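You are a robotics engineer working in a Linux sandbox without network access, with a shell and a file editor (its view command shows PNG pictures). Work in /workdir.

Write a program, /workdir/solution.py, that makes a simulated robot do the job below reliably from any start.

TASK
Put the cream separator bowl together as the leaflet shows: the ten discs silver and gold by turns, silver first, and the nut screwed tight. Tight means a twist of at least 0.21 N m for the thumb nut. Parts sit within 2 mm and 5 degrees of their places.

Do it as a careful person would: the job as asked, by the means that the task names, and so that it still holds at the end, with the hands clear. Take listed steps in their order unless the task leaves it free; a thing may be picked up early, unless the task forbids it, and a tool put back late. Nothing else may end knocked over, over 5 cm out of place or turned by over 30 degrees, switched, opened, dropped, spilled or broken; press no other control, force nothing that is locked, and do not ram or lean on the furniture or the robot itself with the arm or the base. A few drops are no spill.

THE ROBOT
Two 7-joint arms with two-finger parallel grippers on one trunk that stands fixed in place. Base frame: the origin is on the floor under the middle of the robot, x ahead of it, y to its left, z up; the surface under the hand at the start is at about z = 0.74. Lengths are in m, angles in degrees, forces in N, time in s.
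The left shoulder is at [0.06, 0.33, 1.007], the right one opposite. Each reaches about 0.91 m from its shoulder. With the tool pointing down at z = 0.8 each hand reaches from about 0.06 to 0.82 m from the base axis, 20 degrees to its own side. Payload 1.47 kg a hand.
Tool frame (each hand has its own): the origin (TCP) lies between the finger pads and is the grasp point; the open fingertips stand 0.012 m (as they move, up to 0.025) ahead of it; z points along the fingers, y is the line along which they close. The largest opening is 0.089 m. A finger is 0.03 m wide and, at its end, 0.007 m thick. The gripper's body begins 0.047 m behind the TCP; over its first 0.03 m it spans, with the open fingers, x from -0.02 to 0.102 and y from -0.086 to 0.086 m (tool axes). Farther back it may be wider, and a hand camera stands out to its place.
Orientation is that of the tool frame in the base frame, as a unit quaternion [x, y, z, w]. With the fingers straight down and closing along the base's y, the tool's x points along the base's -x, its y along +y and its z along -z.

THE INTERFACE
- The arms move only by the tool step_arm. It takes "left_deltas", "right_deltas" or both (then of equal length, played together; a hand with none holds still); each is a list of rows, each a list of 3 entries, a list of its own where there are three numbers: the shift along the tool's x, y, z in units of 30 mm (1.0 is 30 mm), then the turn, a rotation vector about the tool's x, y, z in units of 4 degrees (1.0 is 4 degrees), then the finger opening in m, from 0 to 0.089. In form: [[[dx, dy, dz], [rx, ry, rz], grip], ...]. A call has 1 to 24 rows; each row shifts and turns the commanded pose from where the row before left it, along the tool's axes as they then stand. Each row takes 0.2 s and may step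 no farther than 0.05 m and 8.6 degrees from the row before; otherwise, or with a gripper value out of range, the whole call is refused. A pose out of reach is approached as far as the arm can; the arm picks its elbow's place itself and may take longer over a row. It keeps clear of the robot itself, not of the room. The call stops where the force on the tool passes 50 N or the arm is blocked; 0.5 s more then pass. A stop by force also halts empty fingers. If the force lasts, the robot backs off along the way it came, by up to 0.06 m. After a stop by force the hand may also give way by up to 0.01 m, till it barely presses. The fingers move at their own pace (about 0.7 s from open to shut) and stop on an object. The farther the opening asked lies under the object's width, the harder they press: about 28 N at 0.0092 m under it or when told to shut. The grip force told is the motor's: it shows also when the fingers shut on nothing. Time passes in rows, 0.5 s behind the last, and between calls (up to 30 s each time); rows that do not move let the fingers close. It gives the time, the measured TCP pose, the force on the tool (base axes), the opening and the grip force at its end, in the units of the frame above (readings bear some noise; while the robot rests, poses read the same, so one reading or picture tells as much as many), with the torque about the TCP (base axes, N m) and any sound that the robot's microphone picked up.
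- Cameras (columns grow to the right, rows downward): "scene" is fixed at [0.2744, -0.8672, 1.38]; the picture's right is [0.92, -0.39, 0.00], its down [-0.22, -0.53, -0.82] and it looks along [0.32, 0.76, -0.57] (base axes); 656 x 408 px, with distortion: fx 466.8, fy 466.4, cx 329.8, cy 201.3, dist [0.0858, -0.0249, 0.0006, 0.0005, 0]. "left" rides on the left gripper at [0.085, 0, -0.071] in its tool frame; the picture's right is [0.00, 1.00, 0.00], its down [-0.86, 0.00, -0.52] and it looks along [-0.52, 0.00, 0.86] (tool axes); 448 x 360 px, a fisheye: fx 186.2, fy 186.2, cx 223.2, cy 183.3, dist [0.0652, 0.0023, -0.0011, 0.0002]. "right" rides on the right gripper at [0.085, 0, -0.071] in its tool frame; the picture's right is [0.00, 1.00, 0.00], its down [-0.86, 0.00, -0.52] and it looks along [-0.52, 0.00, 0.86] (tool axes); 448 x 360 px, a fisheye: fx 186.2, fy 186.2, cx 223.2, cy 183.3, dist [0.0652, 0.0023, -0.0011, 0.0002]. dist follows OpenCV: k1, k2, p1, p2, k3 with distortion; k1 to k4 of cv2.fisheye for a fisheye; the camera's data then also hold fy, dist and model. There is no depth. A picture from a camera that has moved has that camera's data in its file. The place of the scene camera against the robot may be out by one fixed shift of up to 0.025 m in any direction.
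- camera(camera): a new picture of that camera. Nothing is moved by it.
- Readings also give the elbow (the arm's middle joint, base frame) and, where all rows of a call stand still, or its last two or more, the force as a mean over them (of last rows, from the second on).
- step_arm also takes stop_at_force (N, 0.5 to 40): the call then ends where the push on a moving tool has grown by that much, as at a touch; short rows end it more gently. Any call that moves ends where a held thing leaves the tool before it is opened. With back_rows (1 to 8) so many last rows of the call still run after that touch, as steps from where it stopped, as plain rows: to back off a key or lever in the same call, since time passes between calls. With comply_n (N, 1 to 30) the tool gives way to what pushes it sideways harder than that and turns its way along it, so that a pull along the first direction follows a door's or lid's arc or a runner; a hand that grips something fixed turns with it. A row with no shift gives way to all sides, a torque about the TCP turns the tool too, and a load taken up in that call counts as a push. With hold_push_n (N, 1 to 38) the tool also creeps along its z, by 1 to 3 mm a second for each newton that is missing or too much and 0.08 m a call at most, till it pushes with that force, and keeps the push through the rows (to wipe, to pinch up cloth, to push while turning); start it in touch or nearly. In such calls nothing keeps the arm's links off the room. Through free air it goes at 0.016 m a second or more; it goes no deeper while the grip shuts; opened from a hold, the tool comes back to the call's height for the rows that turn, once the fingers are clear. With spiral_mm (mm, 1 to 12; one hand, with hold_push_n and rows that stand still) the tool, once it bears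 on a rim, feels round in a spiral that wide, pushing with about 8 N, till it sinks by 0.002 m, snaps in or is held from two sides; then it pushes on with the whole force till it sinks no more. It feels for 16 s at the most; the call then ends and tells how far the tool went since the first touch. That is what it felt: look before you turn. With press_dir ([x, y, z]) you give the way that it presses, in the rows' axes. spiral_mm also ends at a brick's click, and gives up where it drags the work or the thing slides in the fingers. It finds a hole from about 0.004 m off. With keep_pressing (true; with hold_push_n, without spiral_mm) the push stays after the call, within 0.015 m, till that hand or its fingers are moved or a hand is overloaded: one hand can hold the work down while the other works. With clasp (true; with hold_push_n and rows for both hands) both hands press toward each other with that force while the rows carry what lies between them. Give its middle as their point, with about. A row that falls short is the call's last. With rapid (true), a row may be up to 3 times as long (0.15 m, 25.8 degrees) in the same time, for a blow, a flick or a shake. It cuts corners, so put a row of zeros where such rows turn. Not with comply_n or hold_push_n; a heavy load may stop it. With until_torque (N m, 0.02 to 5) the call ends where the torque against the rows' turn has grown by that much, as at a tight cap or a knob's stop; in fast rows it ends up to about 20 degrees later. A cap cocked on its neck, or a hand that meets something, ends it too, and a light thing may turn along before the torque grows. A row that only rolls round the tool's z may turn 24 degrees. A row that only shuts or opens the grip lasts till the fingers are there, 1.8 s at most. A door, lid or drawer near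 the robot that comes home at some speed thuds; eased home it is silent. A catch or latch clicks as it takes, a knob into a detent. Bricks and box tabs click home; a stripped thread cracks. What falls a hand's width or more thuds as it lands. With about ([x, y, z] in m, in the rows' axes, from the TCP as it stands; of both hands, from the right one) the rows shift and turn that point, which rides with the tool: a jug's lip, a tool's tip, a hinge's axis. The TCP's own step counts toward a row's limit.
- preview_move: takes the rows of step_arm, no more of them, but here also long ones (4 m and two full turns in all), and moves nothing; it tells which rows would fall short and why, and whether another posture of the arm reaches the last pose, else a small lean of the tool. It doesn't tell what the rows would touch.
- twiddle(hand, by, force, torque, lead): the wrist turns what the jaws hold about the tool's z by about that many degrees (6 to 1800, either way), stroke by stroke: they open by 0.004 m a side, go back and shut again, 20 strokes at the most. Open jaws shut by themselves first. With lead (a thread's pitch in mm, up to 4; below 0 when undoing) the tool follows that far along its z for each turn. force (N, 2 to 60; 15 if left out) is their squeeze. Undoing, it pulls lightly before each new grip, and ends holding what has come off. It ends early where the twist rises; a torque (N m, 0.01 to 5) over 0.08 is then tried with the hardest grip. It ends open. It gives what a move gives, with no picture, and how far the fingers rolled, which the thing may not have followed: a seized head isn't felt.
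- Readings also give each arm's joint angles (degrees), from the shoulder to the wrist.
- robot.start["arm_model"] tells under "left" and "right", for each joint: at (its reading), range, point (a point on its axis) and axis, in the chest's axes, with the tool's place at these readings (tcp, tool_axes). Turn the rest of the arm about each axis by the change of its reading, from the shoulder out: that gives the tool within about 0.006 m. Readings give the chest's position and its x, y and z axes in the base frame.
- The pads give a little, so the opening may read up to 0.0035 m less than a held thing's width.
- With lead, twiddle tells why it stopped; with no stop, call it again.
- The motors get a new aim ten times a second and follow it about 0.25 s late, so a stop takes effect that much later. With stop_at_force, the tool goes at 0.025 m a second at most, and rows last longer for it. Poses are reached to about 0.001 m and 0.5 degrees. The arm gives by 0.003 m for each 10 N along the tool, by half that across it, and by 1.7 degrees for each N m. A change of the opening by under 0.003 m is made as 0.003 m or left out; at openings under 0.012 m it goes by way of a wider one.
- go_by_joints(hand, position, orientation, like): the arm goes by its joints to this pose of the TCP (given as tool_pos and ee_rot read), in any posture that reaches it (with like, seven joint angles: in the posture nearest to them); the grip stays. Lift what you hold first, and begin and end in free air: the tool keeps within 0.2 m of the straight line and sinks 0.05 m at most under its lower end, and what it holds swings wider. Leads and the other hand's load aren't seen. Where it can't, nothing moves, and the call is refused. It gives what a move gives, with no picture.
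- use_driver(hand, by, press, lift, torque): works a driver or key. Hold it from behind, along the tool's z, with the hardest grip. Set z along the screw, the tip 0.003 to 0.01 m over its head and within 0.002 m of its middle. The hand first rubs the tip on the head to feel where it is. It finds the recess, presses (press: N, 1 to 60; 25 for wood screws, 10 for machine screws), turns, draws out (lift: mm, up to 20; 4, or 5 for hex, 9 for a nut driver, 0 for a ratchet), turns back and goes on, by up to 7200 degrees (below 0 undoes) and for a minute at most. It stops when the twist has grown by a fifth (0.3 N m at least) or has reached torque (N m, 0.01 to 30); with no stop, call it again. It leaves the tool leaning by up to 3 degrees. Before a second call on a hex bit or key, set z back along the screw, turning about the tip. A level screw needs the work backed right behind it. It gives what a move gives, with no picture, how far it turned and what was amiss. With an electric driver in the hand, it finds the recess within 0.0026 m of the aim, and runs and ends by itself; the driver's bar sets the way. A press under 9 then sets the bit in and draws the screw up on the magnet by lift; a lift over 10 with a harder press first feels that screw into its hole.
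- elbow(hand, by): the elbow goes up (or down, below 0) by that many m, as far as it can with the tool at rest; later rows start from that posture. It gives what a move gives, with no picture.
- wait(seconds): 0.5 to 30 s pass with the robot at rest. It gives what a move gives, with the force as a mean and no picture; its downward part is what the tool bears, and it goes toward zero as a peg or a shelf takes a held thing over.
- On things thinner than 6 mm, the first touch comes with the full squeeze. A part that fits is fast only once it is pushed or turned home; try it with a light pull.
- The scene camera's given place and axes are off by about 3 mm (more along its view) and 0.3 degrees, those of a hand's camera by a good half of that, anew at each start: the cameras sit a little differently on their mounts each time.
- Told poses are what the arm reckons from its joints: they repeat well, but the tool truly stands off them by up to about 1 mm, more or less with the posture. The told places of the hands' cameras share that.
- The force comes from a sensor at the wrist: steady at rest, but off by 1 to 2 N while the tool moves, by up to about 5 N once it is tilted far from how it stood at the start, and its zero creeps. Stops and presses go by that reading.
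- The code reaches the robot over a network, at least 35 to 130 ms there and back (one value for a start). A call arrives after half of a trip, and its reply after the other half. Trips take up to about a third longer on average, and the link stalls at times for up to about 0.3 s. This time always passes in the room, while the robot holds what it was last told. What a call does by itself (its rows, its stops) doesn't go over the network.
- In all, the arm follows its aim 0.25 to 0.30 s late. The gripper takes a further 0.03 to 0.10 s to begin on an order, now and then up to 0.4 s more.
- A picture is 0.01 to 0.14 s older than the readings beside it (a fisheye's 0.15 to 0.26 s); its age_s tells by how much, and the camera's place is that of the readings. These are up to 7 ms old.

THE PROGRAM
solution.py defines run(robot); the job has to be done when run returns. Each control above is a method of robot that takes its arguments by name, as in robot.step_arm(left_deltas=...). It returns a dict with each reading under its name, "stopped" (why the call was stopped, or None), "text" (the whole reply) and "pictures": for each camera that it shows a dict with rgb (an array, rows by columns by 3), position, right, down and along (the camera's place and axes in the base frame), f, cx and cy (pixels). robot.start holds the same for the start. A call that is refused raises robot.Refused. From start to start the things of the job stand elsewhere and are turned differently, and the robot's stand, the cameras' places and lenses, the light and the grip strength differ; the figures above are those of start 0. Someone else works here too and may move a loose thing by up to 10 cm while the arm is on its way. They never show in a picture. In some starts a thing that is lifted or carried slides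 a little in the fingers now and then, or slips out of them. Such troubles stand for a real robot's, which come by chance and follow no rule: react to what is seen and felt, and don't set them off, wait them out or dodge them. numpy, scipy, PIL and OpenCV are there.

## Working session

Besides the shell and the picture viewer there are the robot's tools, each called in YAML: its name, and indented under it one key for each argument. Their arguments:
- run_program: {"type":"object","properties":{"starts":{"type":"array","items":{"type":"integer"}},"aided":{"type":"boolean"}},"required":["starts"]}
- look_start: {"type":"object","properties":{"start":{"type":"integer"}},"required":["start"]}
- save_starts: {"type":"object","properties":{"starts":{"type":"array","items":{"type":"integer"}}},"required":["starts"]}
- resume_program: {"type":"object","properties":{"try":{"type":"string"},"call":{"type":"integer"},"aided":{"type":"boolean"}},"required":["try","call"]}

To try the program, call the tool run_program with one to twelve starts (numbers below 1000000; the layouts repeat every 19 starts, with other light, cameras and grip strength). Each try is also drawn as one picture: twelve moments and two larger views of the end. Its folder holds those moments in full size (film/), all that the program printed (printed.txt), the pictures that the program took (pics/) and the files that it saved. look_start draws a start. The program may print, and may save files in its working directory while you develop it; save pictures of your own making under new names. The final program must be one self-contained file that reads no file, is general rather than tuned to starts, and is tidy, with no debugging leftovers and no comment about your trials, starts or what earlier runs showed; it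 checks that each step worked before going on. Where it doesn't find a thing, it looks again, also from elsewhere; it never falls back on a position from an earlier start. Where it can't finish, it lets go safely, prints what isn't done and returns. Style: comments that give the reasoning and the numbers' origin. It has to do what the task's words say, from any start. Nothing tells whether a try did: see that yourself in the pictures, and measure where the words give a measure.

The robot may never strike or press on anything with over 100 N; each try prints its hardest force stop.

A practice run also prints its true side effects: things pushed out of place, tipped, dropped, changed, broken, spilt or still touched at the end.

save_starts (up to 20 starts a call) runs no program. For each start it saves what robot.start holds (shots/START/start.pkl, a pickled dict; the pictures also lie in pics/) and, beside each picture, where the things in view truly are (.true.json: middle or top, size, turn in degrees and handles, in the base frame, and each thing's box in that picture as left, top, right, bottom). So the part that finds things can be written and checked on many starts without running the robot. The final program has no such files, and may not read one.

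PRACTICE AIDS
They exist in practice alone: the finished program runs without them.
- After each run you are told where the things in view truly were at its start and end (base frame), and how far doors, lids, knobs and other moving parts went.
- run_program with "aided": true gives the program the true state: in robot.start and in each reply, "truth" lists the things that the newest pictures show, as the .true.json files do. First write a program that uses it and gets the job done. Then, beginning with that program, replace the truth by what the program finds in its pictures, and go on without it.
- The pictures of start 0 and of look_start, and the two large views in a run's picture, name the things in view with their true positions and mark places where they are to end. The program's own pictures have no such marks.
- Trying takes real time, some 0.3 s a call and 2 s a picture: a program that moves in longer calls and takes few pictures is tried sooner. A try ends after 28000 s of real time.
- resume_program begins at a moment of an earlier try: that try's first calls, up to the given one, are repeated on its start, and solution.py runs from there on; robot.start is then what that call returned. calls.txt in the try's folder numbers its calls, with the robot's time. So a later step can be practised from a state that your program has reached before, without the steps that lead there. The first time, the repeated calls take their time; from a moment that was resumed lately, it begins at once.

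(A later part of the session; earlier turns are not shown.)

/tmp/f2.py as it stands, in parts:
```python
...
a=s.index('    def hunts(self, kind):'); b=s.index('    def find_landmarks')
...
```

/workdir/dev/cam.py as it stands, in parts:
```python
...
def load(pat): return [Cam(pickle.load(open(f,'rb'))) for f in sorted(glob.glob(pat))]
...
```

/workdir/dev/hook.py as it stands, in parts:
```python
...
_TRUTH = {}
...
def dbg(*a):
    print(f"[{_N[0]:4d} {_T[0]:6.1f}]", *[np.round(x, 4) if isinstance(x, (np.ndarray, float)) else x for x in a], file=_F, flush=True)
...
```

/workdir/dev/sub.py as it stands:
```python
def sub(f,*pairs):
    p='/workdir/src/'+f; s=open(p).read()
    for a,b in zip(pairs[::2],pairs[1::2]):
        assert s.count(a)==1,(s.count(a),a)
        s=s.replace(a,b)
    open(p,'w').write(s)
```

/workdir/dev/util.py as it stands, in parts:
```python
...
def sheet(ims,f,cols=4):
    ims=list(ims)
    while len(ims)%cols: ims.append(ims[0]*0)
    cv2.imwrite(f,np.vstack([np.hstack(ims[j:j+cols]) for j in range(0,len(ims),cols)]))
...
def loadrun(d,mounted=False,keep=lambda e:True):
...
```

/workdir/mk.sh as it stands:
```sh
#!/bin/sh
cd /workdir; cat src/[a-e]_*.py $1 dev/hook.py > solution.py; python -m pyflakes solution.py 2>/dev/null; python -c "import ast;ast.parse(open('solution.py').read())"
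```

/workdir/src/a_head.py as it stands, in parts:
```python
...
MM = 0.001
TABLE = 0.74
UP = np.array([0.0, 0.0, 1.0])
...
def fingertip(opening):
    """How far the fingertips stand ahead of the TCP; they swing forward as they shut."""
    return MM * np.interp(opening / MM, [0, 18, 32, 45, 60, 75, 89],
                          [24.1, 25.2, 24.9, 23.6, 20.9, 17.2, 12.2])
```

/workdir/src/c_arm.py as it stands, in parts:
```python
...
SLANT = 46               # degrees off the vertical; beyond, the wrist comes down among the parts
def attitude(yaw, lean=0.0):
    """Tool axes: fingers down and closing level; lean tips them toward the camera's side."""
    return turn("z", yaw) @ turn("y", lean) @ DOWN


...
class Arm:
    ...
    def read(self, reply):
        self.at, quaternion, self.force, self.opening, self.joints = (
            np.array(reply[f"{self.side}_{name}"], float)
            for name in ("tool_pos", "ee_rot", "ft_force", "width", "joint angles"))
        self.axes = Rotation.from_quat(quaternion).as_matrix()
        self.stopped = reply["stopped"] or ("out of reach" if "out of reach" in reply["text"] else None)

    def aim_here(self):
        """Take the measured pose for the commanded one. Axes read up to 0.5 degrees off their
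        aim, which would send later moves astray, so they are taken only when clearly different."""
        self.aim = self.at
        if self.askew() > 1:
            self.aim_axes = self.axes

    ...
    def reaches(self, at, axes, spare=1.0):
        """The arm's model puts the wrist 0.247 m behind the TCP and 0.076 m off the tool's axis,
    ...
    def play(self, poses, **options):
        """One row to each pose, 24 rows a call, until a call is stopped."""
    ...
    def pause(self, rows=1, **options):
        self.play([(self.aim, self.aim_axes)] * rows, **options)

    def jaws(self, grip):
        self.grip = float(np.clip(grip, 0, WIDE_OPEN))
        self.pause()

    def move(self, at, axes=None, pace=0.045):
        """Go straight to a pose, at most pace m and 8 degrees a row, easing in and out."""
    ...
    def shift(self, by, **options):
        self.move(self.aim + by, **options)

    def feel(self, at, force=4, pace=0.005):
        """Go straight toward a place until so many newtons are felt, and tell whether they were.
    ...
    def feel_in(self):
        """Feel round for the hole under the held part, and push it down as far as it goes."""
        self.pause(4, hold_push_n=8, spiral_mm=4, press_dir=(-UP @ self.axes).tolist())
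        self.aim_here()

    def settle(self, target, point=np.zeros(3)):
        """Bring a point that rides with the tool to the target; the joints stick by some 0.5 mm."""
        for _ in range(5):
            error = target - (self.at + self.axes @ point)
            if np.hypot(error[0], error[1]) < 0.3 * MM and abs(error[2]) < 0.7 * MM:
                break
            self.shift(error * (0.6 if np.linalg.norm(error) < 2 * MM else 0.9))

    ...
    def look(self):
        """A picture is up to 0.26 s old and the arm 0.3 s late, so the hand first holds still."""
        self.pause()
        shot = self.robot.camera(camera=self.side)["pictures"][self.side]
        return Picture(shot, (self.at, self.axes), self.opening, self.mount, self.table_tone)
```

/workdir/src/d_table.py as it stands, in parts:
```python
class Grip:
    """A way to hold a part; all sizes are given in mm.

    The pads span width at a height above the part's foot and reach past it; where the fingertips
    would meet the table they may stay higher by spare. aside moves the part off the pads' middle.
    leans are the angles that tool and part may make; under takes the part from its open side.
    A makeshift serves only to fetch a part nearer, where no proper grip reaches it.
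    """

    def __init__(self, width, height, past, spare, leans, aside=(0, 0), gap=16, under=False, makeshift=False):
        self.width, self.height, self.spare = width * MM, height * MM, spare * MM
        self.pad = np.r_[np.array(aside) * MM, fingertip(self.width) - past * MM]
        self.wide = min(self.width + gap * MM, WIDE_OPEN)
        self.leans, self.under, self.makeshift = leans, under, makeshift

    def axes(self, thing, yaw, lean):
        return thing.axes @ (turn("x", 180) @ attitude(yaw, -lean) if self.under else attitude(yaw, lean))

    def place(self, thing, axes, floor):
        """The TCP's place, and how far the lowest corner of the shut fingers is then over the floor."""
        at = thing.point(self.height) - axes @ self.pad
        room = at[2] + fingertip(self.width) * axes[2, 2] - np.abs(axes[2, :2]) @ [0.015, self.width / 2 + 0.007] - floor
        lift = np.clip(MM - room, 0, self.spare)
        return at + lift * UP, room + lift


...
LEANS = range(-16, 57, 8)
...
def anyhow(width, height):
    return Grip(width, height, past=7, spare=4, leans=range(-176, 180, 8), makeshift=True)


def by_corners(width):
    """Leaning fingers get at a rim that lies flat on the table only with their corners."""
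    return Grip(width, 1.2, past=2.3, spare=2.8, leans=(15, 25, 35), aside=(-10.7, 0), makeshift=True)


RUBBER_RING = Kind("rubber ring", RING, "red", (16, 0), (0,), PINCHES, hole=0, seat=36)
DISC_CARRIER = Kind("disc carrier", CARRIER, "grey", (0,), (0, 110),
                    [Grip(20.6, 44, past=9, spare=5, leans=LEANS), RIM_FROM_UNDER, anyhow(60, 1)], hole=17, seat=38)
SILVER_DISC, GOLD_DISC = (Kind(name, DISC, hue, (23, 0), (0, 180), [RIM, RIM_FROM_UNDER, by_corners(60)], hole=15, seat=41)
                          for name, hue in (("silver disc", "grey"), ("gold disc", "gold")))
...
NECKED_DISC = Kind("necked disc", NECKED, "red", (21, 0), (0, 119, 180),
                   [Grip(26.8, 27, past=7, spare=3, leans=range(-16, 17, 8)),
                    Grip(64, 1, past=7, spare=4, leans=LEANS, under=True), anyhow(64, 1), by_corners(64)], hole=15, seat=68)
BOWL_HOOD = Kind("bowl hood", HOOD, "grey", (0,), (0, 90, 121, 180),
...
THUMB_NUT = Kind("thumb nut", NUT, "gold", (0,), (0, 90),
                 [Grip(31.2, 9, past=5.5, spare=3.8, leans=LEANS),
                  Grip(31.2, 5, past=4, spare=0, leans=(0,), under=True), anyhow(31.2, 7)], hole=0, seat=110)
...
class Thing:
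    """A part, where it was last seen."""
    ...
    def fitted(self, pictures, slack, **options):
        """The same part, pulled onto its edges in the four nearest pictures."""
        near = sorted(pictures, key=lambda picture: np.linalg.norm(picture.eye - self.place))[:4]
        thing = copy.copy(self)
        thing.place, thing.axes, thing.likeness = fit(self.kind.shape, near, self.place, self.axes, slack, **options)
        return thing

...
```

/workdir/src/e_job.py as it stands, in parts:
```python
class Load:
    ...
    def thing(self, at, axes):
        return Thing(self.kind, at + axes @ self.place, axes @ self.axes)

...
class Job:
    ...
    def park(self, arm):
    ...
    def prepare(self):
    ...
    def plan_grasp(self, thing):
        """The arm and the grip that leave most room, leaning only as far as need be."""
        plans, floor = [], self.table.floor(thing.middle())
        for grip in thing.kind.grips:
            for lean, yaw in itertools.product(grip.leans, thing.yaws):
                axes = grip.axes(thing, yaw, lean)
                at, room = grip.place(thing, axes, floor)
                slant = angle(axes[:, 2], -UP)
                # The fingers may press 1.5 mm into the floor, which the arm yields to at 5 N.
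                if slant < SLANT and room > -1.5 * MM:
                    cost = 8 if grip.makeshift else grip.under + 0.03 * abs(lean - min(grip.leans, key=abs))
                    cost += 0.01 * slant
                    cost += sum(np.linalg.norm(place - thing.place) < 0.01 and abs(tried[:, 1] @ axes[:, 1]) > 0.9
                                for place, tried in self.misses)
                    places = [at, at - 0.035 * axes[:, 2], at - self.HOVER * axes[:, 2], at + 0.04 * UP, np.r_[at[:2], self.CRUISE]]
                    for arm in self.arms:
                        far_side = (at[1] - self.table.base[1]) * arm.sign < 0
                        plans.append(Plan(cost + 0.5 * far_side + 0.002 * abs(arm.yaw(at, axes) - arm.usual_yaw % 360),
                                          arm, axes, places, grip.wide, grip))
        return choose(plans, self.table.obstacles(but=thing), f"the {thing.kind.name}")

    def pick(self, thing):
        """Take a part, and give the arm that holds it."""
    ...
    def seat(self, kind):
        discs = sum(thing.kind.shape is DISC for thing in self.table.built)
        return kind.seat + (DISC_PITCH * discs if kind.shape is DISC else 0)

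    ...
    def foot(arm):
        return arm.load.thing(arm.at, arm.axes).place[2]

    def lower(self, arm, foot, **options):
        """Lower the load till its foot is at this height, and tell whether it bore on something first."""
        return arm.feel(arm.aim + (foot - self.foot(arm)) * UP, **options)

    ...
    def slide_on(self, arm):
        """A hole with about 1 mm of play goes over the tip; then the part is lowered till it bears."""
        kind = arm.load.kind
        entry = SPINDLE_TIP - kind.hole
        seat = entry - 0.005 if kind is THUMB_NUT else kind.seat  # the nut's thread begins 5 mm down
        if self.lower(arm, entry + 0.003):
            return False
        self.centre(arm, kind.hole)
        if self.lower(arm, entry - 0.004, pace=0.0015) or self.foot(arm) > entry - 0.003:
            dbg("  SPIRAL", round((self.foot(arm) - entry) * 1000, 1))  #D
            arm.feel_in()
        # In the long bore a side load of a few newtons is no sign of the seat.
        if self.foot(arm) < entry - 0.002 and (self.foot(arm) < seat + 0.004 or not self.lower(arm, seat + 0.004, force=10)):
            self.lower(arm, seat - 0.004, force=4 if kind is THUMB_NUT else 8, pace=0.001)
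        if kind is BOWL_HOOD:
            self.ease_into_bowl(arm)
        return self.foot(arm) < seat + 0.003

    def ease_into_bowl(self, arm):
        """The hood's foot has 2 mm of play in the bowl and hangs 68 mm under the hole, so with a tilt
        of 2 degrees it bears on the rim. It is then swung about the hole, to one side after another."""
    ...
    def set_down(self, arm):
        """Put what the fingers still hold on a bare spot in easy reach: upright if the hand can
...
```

run_program:
  starts: [62,63,64,66,68]
  aided: true

```text
start 62: the program ran to its end; ended at 1543 s after 977 calls; force stops 0; side effects: none; picture: runs/036_start62/film.png
truly, at the start (base frame, m): rubber ring middle [0.606, -0.041, 0.757], turned -94.0 degrees; disc carrier middle [0.724, 0.349, 0.769], turned 103.0 degrees; silver disc middle [0.434, 0.311, 0.771], turned -95.0 degrees; gold disc middle [0.466, -0.15, 0.771], turned -110.0 degrees; silver disc middle [0.426, 0.225, 0.771], turned -95.0 degrees; gold disc middle [0.437, -0.231, 0.771], turned -110.0 degrees; silver disc middle [0.418, 0.14, 0.771], turned -95.0 degrees; gold disc middle [0.408, -0.312, 0.771], turned -110.0 degrees; silver disc middle [0.517, 0.303, 0.771], turned -95.0 degrees; gold disc middle [0.545, -0.179, 0.771], turned -110.0 degrees; silver disc middle [0.51, 0.218, 0.771], turned -95.0 degrees; gold disc middle [0.516, -0.26, 0.771], turned -110.0 degrees; necked disc middle [0.502, 0.132, 0.777], turned -95.0 degrees; bowl hood middle [0.713, -0.397, 0.775], turned 68.0 degrees; thumb nut middle [0.697, -0.278, 0.747], turned -9.0 degrees; peg board middle [0.468, 0.221, 0.763], turned -95.0 degrees
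truly, at the end (base frame, m): bowl hood middle [0.51, 0.0, 0.814], turned 88.0 degrees; thumb nut middle [0.51, 0.0, 0.857], turned 4.0 degrees; peg board middle [0.468, 0.221, 0.763], turned -95.0 degrees; peg board middle [0.477, -0.246, 0.763], turned -110.0 degrees
Setback: the rubber ring left the fingers.
Setback: the disc carrier left the fingers.
Setback: the bowl hood left the fingers.
Setback: the thumb nut left the fingers.
The bowl is together and the nut is tight.

start 63: the program ran to its end; ended at 2126 s after 1327 calls; force stops 0; side effects: none; picture: runs/036_start63/film.png
truly, at the start (base frame, m): rubber ring middle [0.667, -0.081, 0.757], turned -114.0 degrees; disc carrier middle [0.803, 0.261, 0.769], turned 6.0 degrees; silver disc middle [0.506, 0.264, 0.771], turned -72.0 degrees; gold disc middle [0.532, -0.19, 0.771], turned -92.0 degrees; silver disc middle [0.532, 0.182, 0.771], turned -72.0 degrees; gold disc middle [0.53, -0.276, 0.771], turned -92.0 degrees; silver disc middle [0.559, 0.1, 0.771], turned -72.0 degrees; gold disc middle [0.527, -0.362, 0.771], turned -92.0 degrees; silver disc middle [0.586, 0.289, 0.771], turned -72.0 degrees; gold disc middle [0.616, -0.193, 0.771], turned -92.0 degrees; silver disc middle [0.612, 0.208, 0.771], turned -72.0 degrees; gold disc middle [0.614, -0.279, 0.771], turned -92.0 degrees; necked disc middle [0.639, 0.126, 0.777], turned -72.0 degrees; bowl hood middle [0.75, -0.259, 0.775], turned -163.0 degrees; thumb nut middle [0.7, -0.451, 0.747], turned 11.0 degrees; peg board middle [0.572, 0.195, 0.763], turned -72.0 degrees
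truly, at the end (base frame, m): bowl hood middle [0.56, -0.05, 0.814], turned -161.0 degrees; thumb nut middle [0.56, -0.05, 0.857], turned -71.0 degrees; peg board middle [0.572, 0.195, 0.763], turned -72.0 degrees; peg board middle [0.575, -0.277, 0.763], turned -93.0 degrees
Setback: the rubber ring left the fingers.
Setback: the disc carrier left the fingers.
Setback: the gold disc left the fingers.
Setback: the jaws didn't shut on the gold disc.
Setback: the necked disc left the fingers.
Setback: the bowl hood left the fingers.
Setback: the thumb nut left the fingers.
Setback: the thumb nut has to be put down and taken another way.
The bowl is together and the nut is tight.

start 64: the program ran to its end; ended at 1264 s after 778 calls; force stops 0; side effects: none; picture: runs/036_start64/film.png
truly, at the start (base frame, m): rubber ring middle [0.673, 0.016, 0.757], turned -91.0 degrees; disc carrier middle [0.736, 0.366, 0.769], turned 149.0 degrees; silver disc middle [0.519, 0.326, 0.771], turned -80.0 degrees; gold disc middle [0.519, -0.147, 0.771], turned -95.0 degrees; silver disc middle [0.534, 0.241, 0.771], turned -80.0 degrees; gold disc middle [0.511, -0.233, 0.771], turned -95.0 degrees; silver disc middle [0.549, 0.157, 0.771], turned -80.0 degrees; gold disc middle [0.503, -0.318, 0.771], turned -95.0 degrees; silver disc middle [0.602, 0.341, 0.771], turned -80.0 degrees; gold disc middle [0.602, -0.154, 0.771], turned -95.0 degrees; silver disc middle [0.617, 0.256, 0.771], turned -80.0 degrees; gold disc middle [0.595, -0.24, 0.771], turned -95.0 degrees; necked disc middle [0.632, 0.171, 0.777], turned -80.0 degrees; bowl hood middle [0.712, -0.364, 0.775], turned 158.0 degrees; thumb nut middle [0.822, -0.263, 0.747],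 turned -108.0 degrees; peg board middle [0.575, 0.249, 0.763], turned -80.0 degrees
truly, at the end (base frame, m): rubber ring middle [0.56, 0.0, 0.777], turned -93.0 degrees; disc carrier middle [0.56, 0.0, 0.807], turned 149.0 degrees; silver disc middle [0.56, 0.0, 0.807], turned -78.0 degrees; gold disc middle [0.56, 0.0, 0.792], turned -171.0 degrees; silver disc middle [0.56, 0.0, 0.795], turned -73.0 degrees; gold disc middle [0.56, 0.0, 0.804], turned -95.0 degrees; silver disc middle [0.56, 0.0, 0.789], turned -81.0 degrees; gold disc middle [0.56, 0.001, 0.798], turned -104.0 degrees; silver disc middle [0.56, 0.0, 0.801], turned -79.0 degrees; gold disc middle [0.559, 0.0, 0.81], turned -96.0 degrees; necked disc middle [0.56, 0.0, 0.825], turned -79.0 degrees; bowl hood middle [0.56, 0.0, 0.814], turned 158.0 degrees; thumb nut middle [0.56, 0.0, 0.857], turned -103.0 degrees; peg board middle [0.575, 0.249, 0.763], turned -80.0 degrees; peg board middle [0.553, -0.236, 0.763], turned -95.0 degrees
Setback: the gold disc left the fingers.
The bowl is together and the nut is tight.

start 66: the program ran to its end; ended at 1878 s after 1307 calls; force stops 1, the hardest at 50 N; side effects: none; picture: runs/036_start66/film.png
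truly, at the start (base frame, m): rubber ring middle [0.655, -0.085, 0.757], turned -62.0 degrees; disc carrier middle [0.76, 0.244, 0.769], turned 161.0 degrees; silver disc middle [0.446, 0.216, 0.771], turned -83.0 degrees; gold disc middle [0.492, -0.225, 0.771], turned -98.0 degrees; silver disc middle [0.457, 0.13, 0.771], turned -83.0 degrees; gold disc middle [0.48, -0.31, 0.771], turned -98.0 degrees; silver disc middle [0.468, 0.045, 0.771], turned -83.0 degrees; gold disc middle [0.467, -0.395, 0.771], turned -98.0 degrees; silver disc middle [0.529, 0.227, 0.771], turned -83.0 degrees; gold disc middle [0.575, -0.237, 0.771], turned -98.0 degrees; silver disc middle [0.54, 0.141, 0.771], turned -83.0 degrees; gold disc middle [0.563, -0.322, 0.771], turned -98.0 degrees; necked disc middle [0.552, 0.056, 0.777], turned -83.0 degrees; bowl hood middle [0.68, -0.28, 0.775], turned -93.0 degrees; thumb nut middle [0.781, -0.458, 0.747], turned 108.0 degrees; peg board middle [0.499, 0.136, 0.763], turned -83.0 degrees
truly, at the end (base frame, m): rubber ring middle [0.51, -0.1, 0.777], turned -67.0 degrees; disc carrier middle [0.51, -0.099, 0.807], turned -157.0 degrees; silver disc middle [0.446, 0.216, 0.771], turned -83.0 degrees; gold disc middle [0.322, -0.006, 0.748], turned -118.0 degrees; silver disc middle [0.457, 0.13, 0.771], turned -83.0 degrees; gold disc middle [0.48, -0.31, 0.771], turned -98.0 degrees; silver disc middle [0.511, -0.099, 0.79], turned -85.0 degrees; gold disc middle [0.467, -0.396, 0.771], turned -98.0 degrees; silver disc middle [0.529, 0.227, 0.771], turned -83.0 degrees; gold disc middle [0.575, -0.237, 0.771], turned -98.0 degrees; silver disc middle [0.54, 0.141, 0.771], turned -83.0 degrees; gold disc middle [0.563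, -0.322, 0.771], turned -98.0 degrees; necked disc middle [0.552, 0.056, 0.777], turned -83.0 degrees; bowl hood middle [0.68, -0.28, 0.775], turned -93.0 degrees; thumb nut middle [0.781, -0.458, 0.747], turned 108.0 degrees; peg board middle [0.521, -0.316, 0.763], turned -98.0 degrees
Setback: the rubber ring left the fingers.
Setback: the disc carrier left the fingers.
Setback: the disc carrier won't go down the spindle.
Setback: the gold disc left the fingers.
Setback: the gold disc left the fingers.
Setback: the gold disc has to be put down and taken another way.
Setback: the gold disc left the fingers.
Setback: the gold disc left the fingers.
Setback: the jaws didn't shut on the gold disc.
Setback: the jaws didn't shut on the gold disc.
Setback: the jaws didn't shut on the gold disc.
Setback: the jaws didn't shut on the gold disc.
Setback: the gold disc left the fingers.
Setback: the jaws didn't shut on the gold disc.
Setback: the jaws didn't shut on the gold disc.
Not done: the gold disc couldn't be put on. Still to go on: gold disc, silver disc, gold disc, silver disc, gold disc, silver disc, gold disc, silver disc, gold disc, necked disc, bowl hood, thumb nut.

start 68: the program ran to its end; ended at 1959 s after 1296 calls; force stops 0; side effects: none; picture: runs/036_start68/film.png
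truly, at the start (base frame, m): rubber ring middle [0.723, 0.044, 0.757], turned -75.0 degrees; disc carrier middle [0.451, 0.187, 0.769], turned 108.0 degrees; silver disc middle [0.623, 0.349, 0.771], turned -85.0 degrees; gold disc middle [0.604, -0.106, 0.771], turned -93.0 degrees; silver disc middle [0.63, 0.264, 0.771], turned -85.0 degrees; gold disc middle [0.6, -0.192, 0.771], turned -93.0 degrees; silver disc middle [0.638, 0.178, 0.771], turned -85.0 degrees; gold disc middle [0.595, -0.278, 0.771], turned -93.0 degrees; silver disc middle [0.706, 0.357, 0.771], turned -85.0 degrees; gold disc middle [0.688, -0.111, 0.771], turned -93.0 degrees; silver disc middle [0.714, 0.271, 0.771], turned -85.0 degrees; gold disc middle [0.683, -0.197, 0.771], turned -93.0 degrees; necked disc middle [0.722, 0.186, 0.777], turned -85.0 degrees; bowl hood middle [0.812, -0.14, 0.775], turned 179.0 degrees; thumb nut middle [0.765, -0.335, 0.747], turned -116.0 degrees; peg board middle [0.641, -0.194, 0.763], turned -93.0 degrees
truly, at the end (base frame, m): bowl hood middle [0.61, 0.05, 0.814], turned 147.0 degrees; thumb nut middle [1.137, -0.163, 0.754], turned -106.0 degrees; peg board middle [0.672, 0.268, 0.763], turned -85.0 degrees
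Setback: the rubber ring left the fingers.
Setback: the disc carrier isn't where it was.
Setback: the necked disc left the fingers.
Setback: the bowl hood left the fingers.
Setback: the thumb nut left the fingers.
Setback: no thumb nut is to be seen.
Setback: no thumb nut is to be seen.
Setback: no thumb nut is to be seen.
Setback: no thumb nut is to be seen.
Setback: no thumb nut is to be seen.
Setback: no thumb nut is to be seen.
Setback: no thumb nut is to be seen.
Setback: no thumb nut is to be seen.
Setback: no thumb nut is to be seen.
Setback: no thumb nut is to be seen.
Setback: no thumb nut is to be seen.
Not done: the thumb nut couldn't be put on. Still to go on: thumb nut.
```

```bash
cd /workdir; python dev/anom.py runs/036_start66 | grep -v "plan the rubber" | cut -c1-160; python dev/anom.py runs/036_start68 | tail -32 | head -12 | cut -c1-130;  python dev/anom.py runs/036_start63 | grep -A14 "PART gold" | cut -c1-130
```

```text
== 036_start66 [1307 1878.2] cpu 234.4924 Not done: the gold disc couldn't be put 
[ 70 123.2] PART rubber ring
108 !! DROP rubber ring [ 0.656 -0.085 0.836] tilt 11
111 !! Setback the rubber ring left the fingers
149 !! TRUTH rubber ring [0.661, -0.085, 0.757] tilt 0
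162 examine rubber ring [ 0.660 -0.087 0.758] tilt 1 low 0.756 0.899 TRUE d=[ 0.4 2.2 -1.4] tilt=0
[ 226 368.4] PART disc carrier
247 !! DROP disc carrier [0.760 0.243 0.886] tilt 0
250 !! Setback the disc carrier left the fingers
286 !! TRUTH disc carrier [0.8, 0.299, 0.769] tilt 0
302 examine disc carrier [0.800 0.299 0.769] tilt 0 low 0.739 0.746 TRUE d=[-0.3 -0.1 -0.1] tilt=0
328 down False foot-seat 87.3 [ 0. 0.5 -1. ] 0.020 TRUE d=[-0.9 0.3 0.5] tilt=0
333 down False foot-seat 86.0 [-0.4 1.1 -0.9] 0.020 TRUE d=[-0.8 -0.6 0.2] tilt=1
338 down False foot-seat 85.2 [-0.3 1.3 -1.2] 0.020 TRUE d=[-0.3 0. 0.6] tilt=2
338 !! Setback the disc carrier won't go down the spindle
379 !! TRUTH disc carrier [0.31, 0.129, 0.769] tilt 0
392 examine disc carrier [0.310 0.128 0.769] tilt 0 low 0.739 0.583 TRUE d=[-0.9 1. -0.2] tilt=0
[ 426 645.9] PART silver disc
471 !! felt silver disc 0.7 [ 0.6 0.3 -0.2]
[ 472 711.5] PART gold disc
494 !! DROP gold disc [ 0.502 -0.150 0.888 ] tilt 9
497 !! Setback the gold disc left the fingers
553 !! TRUTH gold disc [0.498, -0.188, 0.77] tilt 23
568 examine gold disc [ 0.497 -0.188 0.769] tilt 23 low 0.749 0.861 TRUE d=[0.3 0.7 0.4] tilt=23
568 plan the gold disc right yaw 88 slant 15 cost 8.33
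583 < right stopped in row 5 (right hand): the held thing left the tool; the commanded pose is now the measured one [] [0.497, -0.189, 0.805] [-1.0, -
583 !! Setback the gold disc left the fingers
621 !! TRUTH gold disc [0.496, -0.188, 0.77] tilt 23
636 examine gold disc [ 0.495 -0.188 0.769] tilt 23 low 0.749 0.854 TRUE d=[0.5 0.7 0.6] tilt=23
636 plan the gold disc right yaw 92 slant 2 MAKESHIFT cost 9.81
656 !! Setback the gold disc has to be put down and taken another way
698 !! TRUTH gold disc [0.311, 0.0, 0.748] tilt 0
711 examine gold disc [ 0.311 -0.001 0.748] tilt 1 low 0.739 0.882 TRUE d=[-0.7 1.4 -0.2] tilt=0
727 < left stopped in row 5 (left hand): the held thing left the tool; the commanded pose is now the measured one [] [0.312, -0.001, 0.790] [0.7, 0.3,
727 !! Setback the gold disc left the fingers
764 !! TRUTH gold disc [0.319, 0.002, 0.748] tilt 0
777 examine gold disc [0.320 0.001 0.748] tilt 0 low 0.739 0.878 TRUE d=[-1.1 0.9 -0.2] tilt=0
798 < left stopped in row 4 (left hand): the held thing left the tool; the commanded pose is now the measured one [] [0.319, 0.001, 0.782] [0.6, -0.1,
798 !! Setback the gold disc left the fingers
834 !! TRUTH gold disc [0.318, 0.001, 0.748] tilt 0
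847 examine gold disc [3.196e-01 4.000e-04 7.483e-01] tilt 0 low 0.739 0.880 TRUE d=[-1.6 0.6 -0.3] tilt=0
865 < left stopped in row 1 (left hand): the force on the tool passed its limit at 50 N (the readings are from after the stop); the commanded pose is 
865 !! Setback the jaws didn't shut on the gold disc
866 < left stopped in row 1 (left hand): the held thing left the tool; the commanded pose is now the measured one [] [0.321, -0.001, 0.771] [-0.2, 1.0
911 !! TRUTH gold disc [0.32, -0.002, 0.748] tilt 0
924 examine gold disc [ 0.321 -0.003 0.748 ] tilt 1 low 0.738 0.876 TRUE d=[-1.9 1. 0. ] tilt=0
943 !! Setback the jaws didn't shut on the gold disc
979 !! TRUTH gold disc [0.321, -0.002, 0.748] tilt 0
992 examine gold disc [ 0.321 -0.002 0.747] tilt 0 low 0.739 0.877 TRUE d=[-0.9 0.7 0.2] tilt=0
1016 !! Setback the jaws didn't shut on the gold disc
1053 !! TRUTH gold disc [0.322, -0.005, 0.748] tilt 0
1066 examine gold disc [ 0.323 -0.005 0.748 ] tilt 0 low 0.739 0.875 TRUE d=[-1.2 0.6 0. ] tilt=0
1086 !! Setback the jaws didn't shut on the gold disc
1124 !! TRUTH gold disc [0.321, -0.005, 0.748] tilt 0
1137 examine gold disc [ 0.322 -0.006 0.747] tilt 1 low 0.738 0.876 TRUE d=[-1.7 1.4 0.2] tilt=0
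1162 < left stopped in row 4 (left hand): the held thing left the tool; the commanded pose is now the measured one [] [0.322, -0.004, 0.780] [0.2, 0.2
1162 !! Setback the gold disc left the fingers
1200 !! TRUTH gold disc [0.321, -0.005, 0.748] tilt 0
1213 examine gold disc [ 0.321 -0.006 0.748 ] tilt 0 low 0.739 0.875 TRUE d=[-0.8 1.4 -0. ] tilt=0
1233 !! Setback the jaws didn't shut on the gold disc
1269 !! TRUTH gold disc [0.321, -0.005, 0.748] tilt 0
1282 examine gold disc [ 0.322 -0.006 0.748] tilt 0 low 0.739 0.877 TRUE d=[-1.3 1. -0.3] tilt=0
1303 !! Setback the jaws didn't shut on the gold disc
788 !! Setback the bowl hood left the fingers
825 !! TRUTH bowl hood [0.808, 0.003, 0.773] tilt 119
843 examine bowl hood [0.809 0.003 0.773] tilt 118 low 0.738 0.621 TRUE d=[-1.3 -0.5 -0.1] tilt=119
843 plan the bowl hood right yaw 150 slant 40 under cost 2.29
866 held [-2.9 0.3 1.4] tilt [-3.2 -0.1 1.3] 0.763 0.076 SLID TRUE d=[-4. 0.4 1.6] tilt=94
874 offered [ 0.9 -1.9 -0.1] 0.602 TRUE d=[-1.4 2.4 0.4] tilt=91
899 < left stopped in row 4 (left hand): it sank and bears again, or is held from two sides; the commanded pose is now the measure
[ 904 1241.0] PART thumb nut
926 !! DROP thumb nut [ 0.706 -0.184 0.886] tilt 24
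929 !! Setback the thumb nut left the fingers
966 !! TRUTH thumb nut [1.137, -0.163, 0.754] tilt 112
966 !! Setback no thumb nut is to be seen
[ 302 495.5] PART gold disc
327 !! DROP gold disc [ 0.528 -0.185 0.887] tilt 45
330 !! Setback the gold disc left the fingers
370 !! TRUTH gold disc [0.575, -0.192, 0.767] tilt 141
383 examine gold disc [ 0.573 -0.191 0.766] tilt 143 low 0.749 0.832 TRUE d=[ 1.7 -0.1 0.2] tilt=141
383 plan the gold disc right yaw 192 slant 13 under cost 2.5
410 held [-0.5 0.2 -3.3] tilt [ 22.3 1.8 -17.7] 0.753 0.058 SLID TRUE d=[ 0.8 0.2 -1.2] tilt=88
413 held [ 0.7 0. -0.8] tilt [-0.2 -0.2 0.2] 0.760 0.058 TRUE d=[-1.4 -0.4 5. ] tilt=117
418 offered [-1.7 -0. 0.5] 0.418 TRUE d=[ 1.5 2. -4.2] tilt=117
426 < left stopped in row 1 (left hand): the held thing left the tool; the commanded pose is now the measured one [] [0.459, 0.014
426 !! Setback the jaws didn't shut on the gold disc
495 examine gold disc [0.362 0.035 0.749] tilt 178 low 0.740 0.947 None
495 plan the gold disc left yaw 270 slant 0 under cost 1.02
521 held [ 2.4 -0.2 -1.1] tilt [-1.3 0.2 -0. ] 0.863 0.058 SLID TRUE d=[ 1. 1.1 -0.1] tilt=90
529 offered [-1.5 -1.9 -1.3] 0.759 TRUE d=[ 0.4 0.9 -0.4] tilt=89
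```

```bash
cd /workdir; sed 's/  */ /g' runs/036_start66/log.txt | awk '$1=="[" && $2>=712 || $1!="["' | grep -A400 "^\[ 71[0-9]\|^\[ 72" | grep "plan the gold\| grip \|TOUCH\|limit" | cut -c1-200 | sed -E 's/stopped in row|\(left hand\):|\[\]//g' | head -34
```

```text
[ 725 1056.4] < left  9  TOUCH;  [0.3116, -0.0014, 0.7598] [0.2, 0.4, 0.2] 0.0663
[ 726 1057.5] grip 0.0587 [0.1 0.6 3.7]
[ 777 1124.3] plan the gold disc left yaw 240 slant 0 cost 0.38
[ 796 1155.2] < left  9  TOUCH;  [0.3199, 0.0013, 0.7598] [0.2, 0.4, 0.3] 0.0663
[ 797 1156.2] grip 0.0593 [0.3 0.3 3.7]
[ 847 1221.6] plan the gold disc left yaw 210 slant 0 cost 0.44
[ 864 1250.4] < left  8  TOUCH;  [0.3199, 0.0006, 0.7599] [0.5, -0.2, -0.1] 0.0659
[ 865 1251.6] < left  1  the force on the tool passed its limit at 50 N (the readings are from after the stop); the commanded pose is now the measured one  [0.322, -0.0013,
[ 865 1251.6] grip 0.0496 [ 1.2 -0.7 4.5]
[ 924 1324.9] plan the gold disc left yaw 270 slant 0 cost 0.32
[ 942 1353.6] < left  8  TOUCH;  [0.3217, -0.0028, 0.7599] [0.0, 0.3, 0.1] 0.0655
[ 943 1354.7] grip 0.0528 [-3.6 1.2 13.9]
[ 992 1418.8] plan the gold disc left yaw 180 slant 0 cost 0.5
[1015 1452.7] < left  7  TOUCH;  [0.3213, -0.0033, 0.7599] [0.5, 0.3, -0.1] 0.0655
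[1016 1454.5] grip 0.0532 [-0.8 4.4 15.3]
[1066 1522.8] plan the gold disc left yaw 150 slant 0 cost 0.56
[1085 1554.6] < left  8  TOUCH;  [0.3232, -0.0056, 0.7599] [0.4, 0.3, -0.1] 0.0663
[1086 1555.6] grip 0.0524 [ 0.5 4. 14.1]
[1137 1624.6] plan the gold disc left yaw 120 slant 0 cost 0.62
[1160 1663.0] < left  8  TOUCH;  [0.3224, -0.0054, 0.7602] [-0.1, 0.4, -0.3] 0.0655
[1161 1664.0] grip 0.0587 [0.5 0.6 3. ]
[1213 1735.0] plan the gold disc left yaw 270 slant 0 cost 1.32
[1232 1766.4] < left  8  TOUCH;  [0.3229, -0.0062, 0.76] [0.0, 0.2, -0.1] 0.0655
[1233 1767.6] grip 0.0528 [-0.4 2.7 15.4]
[1282 1836.0] plan the gold disc left yaw 240 slant 0 cost 1.38
[1302 1867.8] < left  7  TOUCH;  [0.3235, -0.0064, 0.76] [-0.1, 0.3, -0.3] 0.0655
[1303 1869.2] grip 0.0528 [-2.1 3.3 15.2]
```

```bash
cd /workdir; cat > /tmp/t.py <<'EOF'
exec(open('/workdir/dev/util.py').read())
for d,lo,hi in(('runs/036_start66',712,1310),('runs/034_start57',413,500),('runs/032_start51',90,330)):
    L=pickle.load(open(d+'/log.pkl','rb'))
    for e in L:
        if lo<e['n']<hi and e['tool'][0][2]<0.775: print(d[-2:],e['n'],e['cam'],e['tool'][0].round(4),'x.z,y.z deg',np.degrees(e['tool'][1][2,:2]).round(2),e['opening'])
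P=loadrun('runs/036_start66',True,lambda e:e['tag']=='spot' and 712<e['n']<950)
ims=[cv2.resize(p.rgb[110:330,70:380,::-1],None,fx=2.2,fy=2.2,interpolation=cv2.INTER_CUBIC) for p in P[1::2][:2]]
sheet(ims,'/tmp/a.png',2)
EOF
python /tmp/t.py
```

```text
66 721 left [ 0.3112 -0.001   0.7639] x.z,y.z deg [0.16 0.  ] 0.0756
66 789 left [0.3193 0.0014 0.7643] x.z,y.z deg [ 0.21 -0.14] 0.0756
66 857 left [0.3193 0.0009 0.7643] x.z,y.z deg [0.08 0.14] 0.076
66 939 left [ 0.3221 -0.0018  0.7639] x.z,y.z deg [-0.   -0.16] 0.0756
66 1008 left [ 0.3216 -0.0028  0.7644] x.z,y.z deg [0.11 0.  ] 0.0756
66 1078 left [ 0.3228 -0.0052  0.7642] x.z,y.z deg [0.06 0.22] 0.0756
66 1153 left [ 0.3228 -0.0053  0.7634] x.z,y.z deg [-0.2   0.11] 0.0756
66 1229 left [ 0.323  -0.0072  0.7642] x.z,y.z deg [ 0.   -0.16] 0.0756
66 1295 left [ 0.3231 -0.0054  0.7634] x.z,y.z deg [-0.2  -0.11] 0.0756
57 422 left [0.4626 0.0051 0.7642] x.z,y.z deg [0. 0.] 0.0756
57 493 left [0.4631 0.007  0.7639] x.z,y.z deg [-0.09 -0.07] 0.0759
```

View /tmp/a.png

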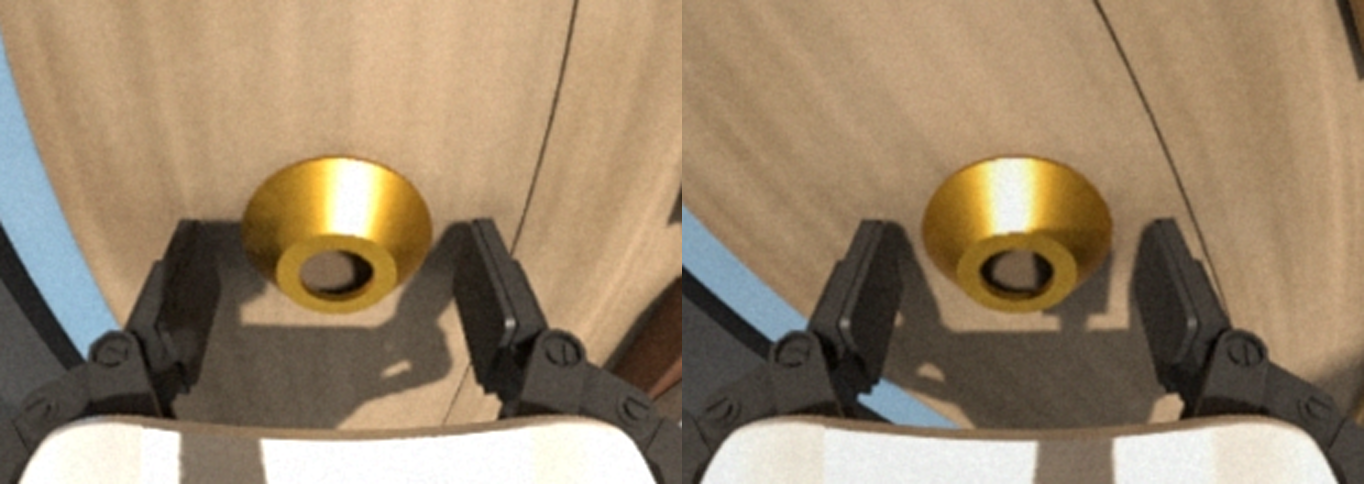

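```bash
cd /workdir; cat > /tmp/f5.py <<'EOF'
exec(open('dev/sub.py').read())
sub('d_table.py','anyhow(60, 1)], hole=17, seat=38)','anyhow(60, 1)], hole=0, seat=38)')
sub('e_job.py',
'''        if self.lower(arm, entry - 0.004, pace=0.0015) or self.foot(arm) > entry - 0.003:
            dbg("  SPIRAL", round((self.foot(arm) - entry) * 1000, 1))  #D
            arm.feel_in()
        # In the long bore a side load of a few newtons is no sign of the seat.
        if self.foot(arm) < entry - 0.002 and (self.foot(arm) < seat + 0.004 or not self.lower(arm, seat + 0.004, force=10)):
            self.lower(arm, seat - 0.004, force=4 if kind is THUMB_NUT else 8, pace=0.001)
''','''        if self.lower(arm, entry - 0.004, pace=0.0015) or self.foot(arm) > entry - 0.003:
            dbg("  SPIRAL", round((self.foot(arm) - entry) * 1000, 1))  #D
            arm.feel_in()
        if self.foot(arm) > entry - 0.002:
            return False
        # A side load of a few newtons is no sign of the seat; the carrier's bore narrows 17 mm up.
        if self.foot(arm) > seat + 0.004 and self.lower(arm, seat + 0.004, force=10) and self.foot(arm) > seat + 0.012:
            dbg("  SPIRAL 2", round((self.foot(arm) - entry) * 1000, 1))  #D
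            arm.feel_in()
        if self.foot(arm) < seat + 0.006:
            self.lower(arm, seat - 0.004, force=4 if kind is THUMB_NUT else 8, pace=0.001)
''')
EOF
python /tmp/f5.py; cat > dev/x.py <<'EOF'
def tru(name, near):
    T = [t for t in _TRUTH["now"] if t["name"] == name]
    return min(T, key=lambda t: np.linalg.norm(np.array(t["centre"][:2]) - near[:2])) if T else None
def run(robot):
    job = Job(robot); job.prepare(); T = job.table
    arm = job.pick(min((t for t in T.things if t.kind is SILVER_DISC), key=lambda t: t.place[0]))
    job.set_down(arm); place = arm.load.thing(arm.at, arm.axes).place; arm.load = None; arm.jaws(0.08); arm.shift(0.08 * UP)
    for yaw0 in (270, 200, 240):
      for lean, aside, press, sq in [(0, 0, 0, 0.01), (0, 0, 2, 0.01), (0, 0, 0, 0.003), (0, 0, 2, 0.003), (0, 0, 4, 0.003), (0, 0, -1, 0.003), (0, 0, 1, 0.0015),
                                         (8, -11, 0, 0.01), (8, -11, 1, 0.003), (25, -11.5, 0, 0.01), (25, -11.5, 1, 0.003), (25, -13, 1, 0.003), (35, -13, 1, 0.003)]:
        axes = attitude(yaw0, lean); arm.grip = 0.08
        arm.move(np.r_[place[:2], 0.83], axes); p = arm.look(); t = tru("silver disc", place)
        th = Thing(SILVER_DISC, np.r_[t["centre"][:2], TABLE]).fitted([p], (3, 3, 0, 0)); place = th.place
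        pad = np.array([aside * MM, 0, fingertip(0.06) - 1.5 * MM])
        at = place + MM * UP - axes @ pad
        arm.grip = 0.066; arm.move(at + 0.015 * UP); arm.settle(at + 0.006 * UP)
        touched = arm.feel(at - 0.006 * UP, pace=0.001); z = arm.at[2]
        arm.play([(arm.aim - press * MM * UP, arm.aim_axes)]); arm.pause(2)
        arm.jaws(0.06 - sq); w, f3 = arm.opening, arm.force[2]
        arm.aim_here(); arm.play([(arm.aim + k * 0.006 * UP, arm.aim_axes) for k in range(1, 5)]); arm.aim_here(); arm.pause(8); arm.look(); t2 = tru("silver disc", place)
        dbg("!! disc", lean, aside, press, sq, "OK" if t2 and t2["centre"][2] > 0.76 else "FAIL", "shut", w, f3, "lifted", arm.opening, t2 and (t2["centre"][2], t2["tilt"]))
        arm.feel(at + 0.002 * UP, pace=0.003); arm.jaws(0.08); arm.aim_here(); arm.shift(0.05 * UP)
    job.park(arm)
EOF
./mk.sh dev/x.py
```

```text
(no output)
```

run_program:
  starts: [66]
  aided: true

```text
start 66: the program ran to its end; ended at 1013 s after 830 calls; force stops 1, the hardest at 50 N; side effects: none; picture: runs/037_start66/film.png
truly, at the start (base frame, m): rubber ring middle [0.655, -0.085, 0.757], turned -62.0 degrees; disc carrier middle [0.76, 0.244, 0.769], turned 161.0 degrees; silver disc middle [0.446, 0.216, 0.771], turned -83.0 degrees; gold disc middle [0.492, -0.225, 0.771], turned -98.0 degrees; silver disc middle [0.457, 0.13, 0.771], turned -83.0 degrees; gold disc middle [0.48, -0.31, 0.771], turned -98.0 degrees; silver disc middle [0.468, 0.045, 0.771], turned -83.0 degrees; gold disc middle [0.467, -0.395, 0.771], turned -98.0 degrees; silver disc middle [0.529, 0.227, 0.771], turned -83.0 degrees; gold disc middle [0.575, -0.237, 0.771], turned -98.0 degrees; silver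 disc middle [0.54, 0.141, 0.771], turned -83.0 degrees; gold disc middle [0.563, -0.322, 0.771], turned -98.0 degrees; necked disc middle [0.552, 0.056, 0.777], turned -83.0 degrees; bowl hood middle [0.68, -0.28, 0.775], turned -93.0 degrees; thumb nut middle [0.781, -0.458, 0.747], turned 108.0 degrees; peg board middle [0.499, 0.136, 0.763], turned -83.0 degrees
truly, at the end (base frame, m): rubber ring middle [0.655, -0.085, 0.757], turned -62.0 degrees; disc carrier middle [0.76, 0.244, 0.769], turned 161.0 degrees; silver disc middle [0.351, 0.116, 0.748], turned -9.0 degrees; gold disc middle [0.492, -0.225, 0.771], turned -98.0 degrees; silver disc middle [0.457, 0.13, 0.771], turned -83.0 degrees; gold disc middle [0.48, -0.31, 0.771], turned -98.0 degrees; silver disc middle [0.468, 0.045, 0.771], turned -83.0 degrees; gold disc middle [0.467, -0.395, 0.771], turned -98.0 degrees; silver disc middle [0.529, 0.227, 0.771], turned -83.0 degrees; gold disc middle [0.575, -0.237, 0.771], turned -98.0 degrees; silver disc middle [0.54, 0.141, 0.771], turned -83.0 degrees; gold disc middle [0.563, -0.322, 0.771], turned -98.0 degrees; necked disc middle [0.552, 0.056, 0.777], turned -83.0 degrees; bowl hood middle [0.68, -0.28, 0.775], turned -93.0 degrees; thumb nut middle [0.781, -0.458, 0.747], turned 108.0 degrees; peg board middle [0.521, -0.316, 0.763], turned -98.0 degrees
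```

```bash
cd /workdir; grep -h '!! disc\|Error\|Setback' runs/037*/log.txt | sed -E 's/.*!! disc //; s/  */ /g' | sort -s -k1,4 | awk '{k=$1" "$2" "$3" "$4; a[k]=a[k]" | "$5" "$7" "$8" "$10} END{for(k in a) print k, a[k]}' | sort -n
```

```text
0 0 -1 0.003  | FAIL 0.0576 9.9 0.0564 | FAIL 0.0583 3.5 0.0564 | FAIL 0.0587 0.2 0.0572
0 0 0 0.003  | FAIL 0.0587 5.7 0.0572 | FAIL 0.0583 3.8 0.0572 | FAIL 0.0587 5.2 0.0572
0 0 0 0.01  | FAIL 0.0536 14.8 0.0496 | FAIL 0.0536 14.4 0.0496 | FAIL 0.0553 14.1 0.05
0 0 1 0.0015  | OK 0.0587 5.2 0.0587 | OK 0.0593 7.1 0.0587 | FAIL 0.0587 8.8 0.0597
0 0 2 0.003  | FAIL 0.0587 11.5 0.0564 | FAIL 0.0593 11.5 0.0568 | OK 0.0587 11.0 0.0587
0 0 2 0.01  | FAIL 0.0597 9.3 0.05 | FAIL 0.06 9.8 0.05 | FAIL 0.0553 18.1 0.0496
0 0 4 0.003  | FAIL 0.0587 15.3 0.0572 | OK 0.0587 14.2 0.0587 | FAIL 0.0587 21.3 0.0572
8 -11 0 0.01  | OK 0.0587 5.0 0.0587 | OK 0.0583 4.2 0.0583 | OK 0.0587 6.2 0.0587
8 -11 1 0.003  | OK 0.0587 7.5 0.0587 | OK 0.0587 9.1 0.0587 | OK 0.0587 10.0 0.0587
25 -11.5 0 0.01  | OK 0.0587 2.3 0.0587 | OK 0.0587 8.9 0.0587 | OK 0.0587 3.8 0.0587
25 -11.5 1 0.003  | FAIL 0.0587 5.4 0.0564 | OK 0.0587 16.8 0.0587 | FAIL 0.0587 8.1 0.0572
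25 -13 1 0.003  | FAIL 0.0587 7.3 0.0564 | OK 0.0587 12.7 0.0587 | FAIL 0.0587 7.9 0.0572
35 -13 1 0.003  | FAIL 0.0583 6.2 0.0568 | OK 0.0587 9.6 0.0587 | FAIL 0.0583 6.7 0.0568
```

```bash
cd /workdir; cat > /tmp/f6.py <<'EOF'
exec(open('dev/sub.py').read())
sub('d_table.py',
'''    A makeshift serves only to fetch a part nearer, where no proper grip reaches it.
''','''    cost ranks a part's grips; a makeshift one serves only to fetch it nearer, where no other reaches.
''',
'''aside=(0, 0), gap=16, under=False, makeshift=False):''','''aside=(0, 0), gap=16, under=False, cost=0):''',
'''        self.leans, self.under, self.makeshift = leans, under, makeshift
''','''        self.leans, self.under, self.cost, self.makeshift = leans, under, cost + under, cost == MAKESHIFT
''',
'''class Grip:''','''MAKESHIFT = 8


class Grip:''',
'leans=range(-176, 180, 8), makeshift=True)','leans=range(-176, 180, 8), cost=MAKESHIFT)',
'''def by_corners(width):
    """Leaning fingers get at a rim that lies flat on the table only with their corners."""
    return Grip(width, 1.2, past=2.3, spare=2.8, leans=(15, 25, 35), aside=(-10.7, 0), makeshift=True)
''','''def by_corners(width, cost):
    """A rim that lies flat on the table is 1 mm high: whole fingertips ride over it, their corners catch it."""
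    return Grip(width, 1.2, past=2.3, spare=2.3, leans=(8, 16, 25), aside=(-11, 0), cost=cost)
''',
'by_corners(60)]','by_corners(60, 6)]','by_corners(64)]','by_corners(64, MAKESHIFT)]',
'past=5.5, spare=3.8, leans=LEANS','past=5.5, spare=4.6, leans=LEANS')
sub('e_job.py',
'''                # The fingers may press 1.5 mm into the floor, which the arm yields to at 5 N.
                if slant < SLANT and room > -1.5 * MM:
                    cost = 8 if grip.makeshift else grip.under + 0.03 * abs(lean - min(grip.leans, key=abs))
                    cost += 0.01 * slant
''','''                if slant < SLANT and room > -0.5 * MM:
                    cost = grip.cost + 0.01 * slant + 0.03 * abs(lean - min(grip.leans, key=abs)) * (not grip.makeshift)
''')
EOF
python /tmp/f6.py; cat > /tmp/t.py <<'EOF'
exec(open('/workdir/dev/util.py').read())
for kind in (RUBBER_RING,SILVER_DISC,NECKED_DISC,THUMB_NUT):
      th=Thing(kind,np.array([0.5,0,TABLE]))
      for g in kind.grips:
        if g.under or len(g.leans)>20: continue
        print(kind.name, g.cost, [(l,float(round(g.place(th,g.axes(th,0,l),TABLE)[1]*1000,2))) for l in g.leans if l>=0])
EOF
python /tmp/t.py
echo 'DROPS={"rubber ring":1,"disc carrier":1,"gold disc":1,"necked disc":1,"bowl hood":1,"thumb nut":1}; SHARE=0.85; TILT=70; ABSENT=False' > dev/x.py; cat dev/chaos.py >> dev/x.py; ./mk.sh dev/x.py
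```

```text
rubber ring 0 [(35, -0.05), (40, -0.23), (45, -0.37)]
rubber ring 0 [(35, -0.05), (40, -0.23), (45, -0.37)]
silver disc 0 [(0, -0.7), (8, -2.72), (16, -4.56), (24, -6.2), (32, -7.59), (40, -8.7), (48, -9.53), (56, -10.05)]
silver disc 6 [(8, 0.67), (16, 0.19), (25, -0.27)]
necked disc 0 [(0, 20.0), (8, 17.98), (16, 16.14)]
necked disc 8 [(8, 0.67), (16, 0.19), (25, -0.27)]
thumb nut 0 [(0, 3.5), (8, 1.47), (16, 1.0), (24, 1.0), (32, 0.99), (40, -0.26), (48, -1.23), (56, -1.91)]
```

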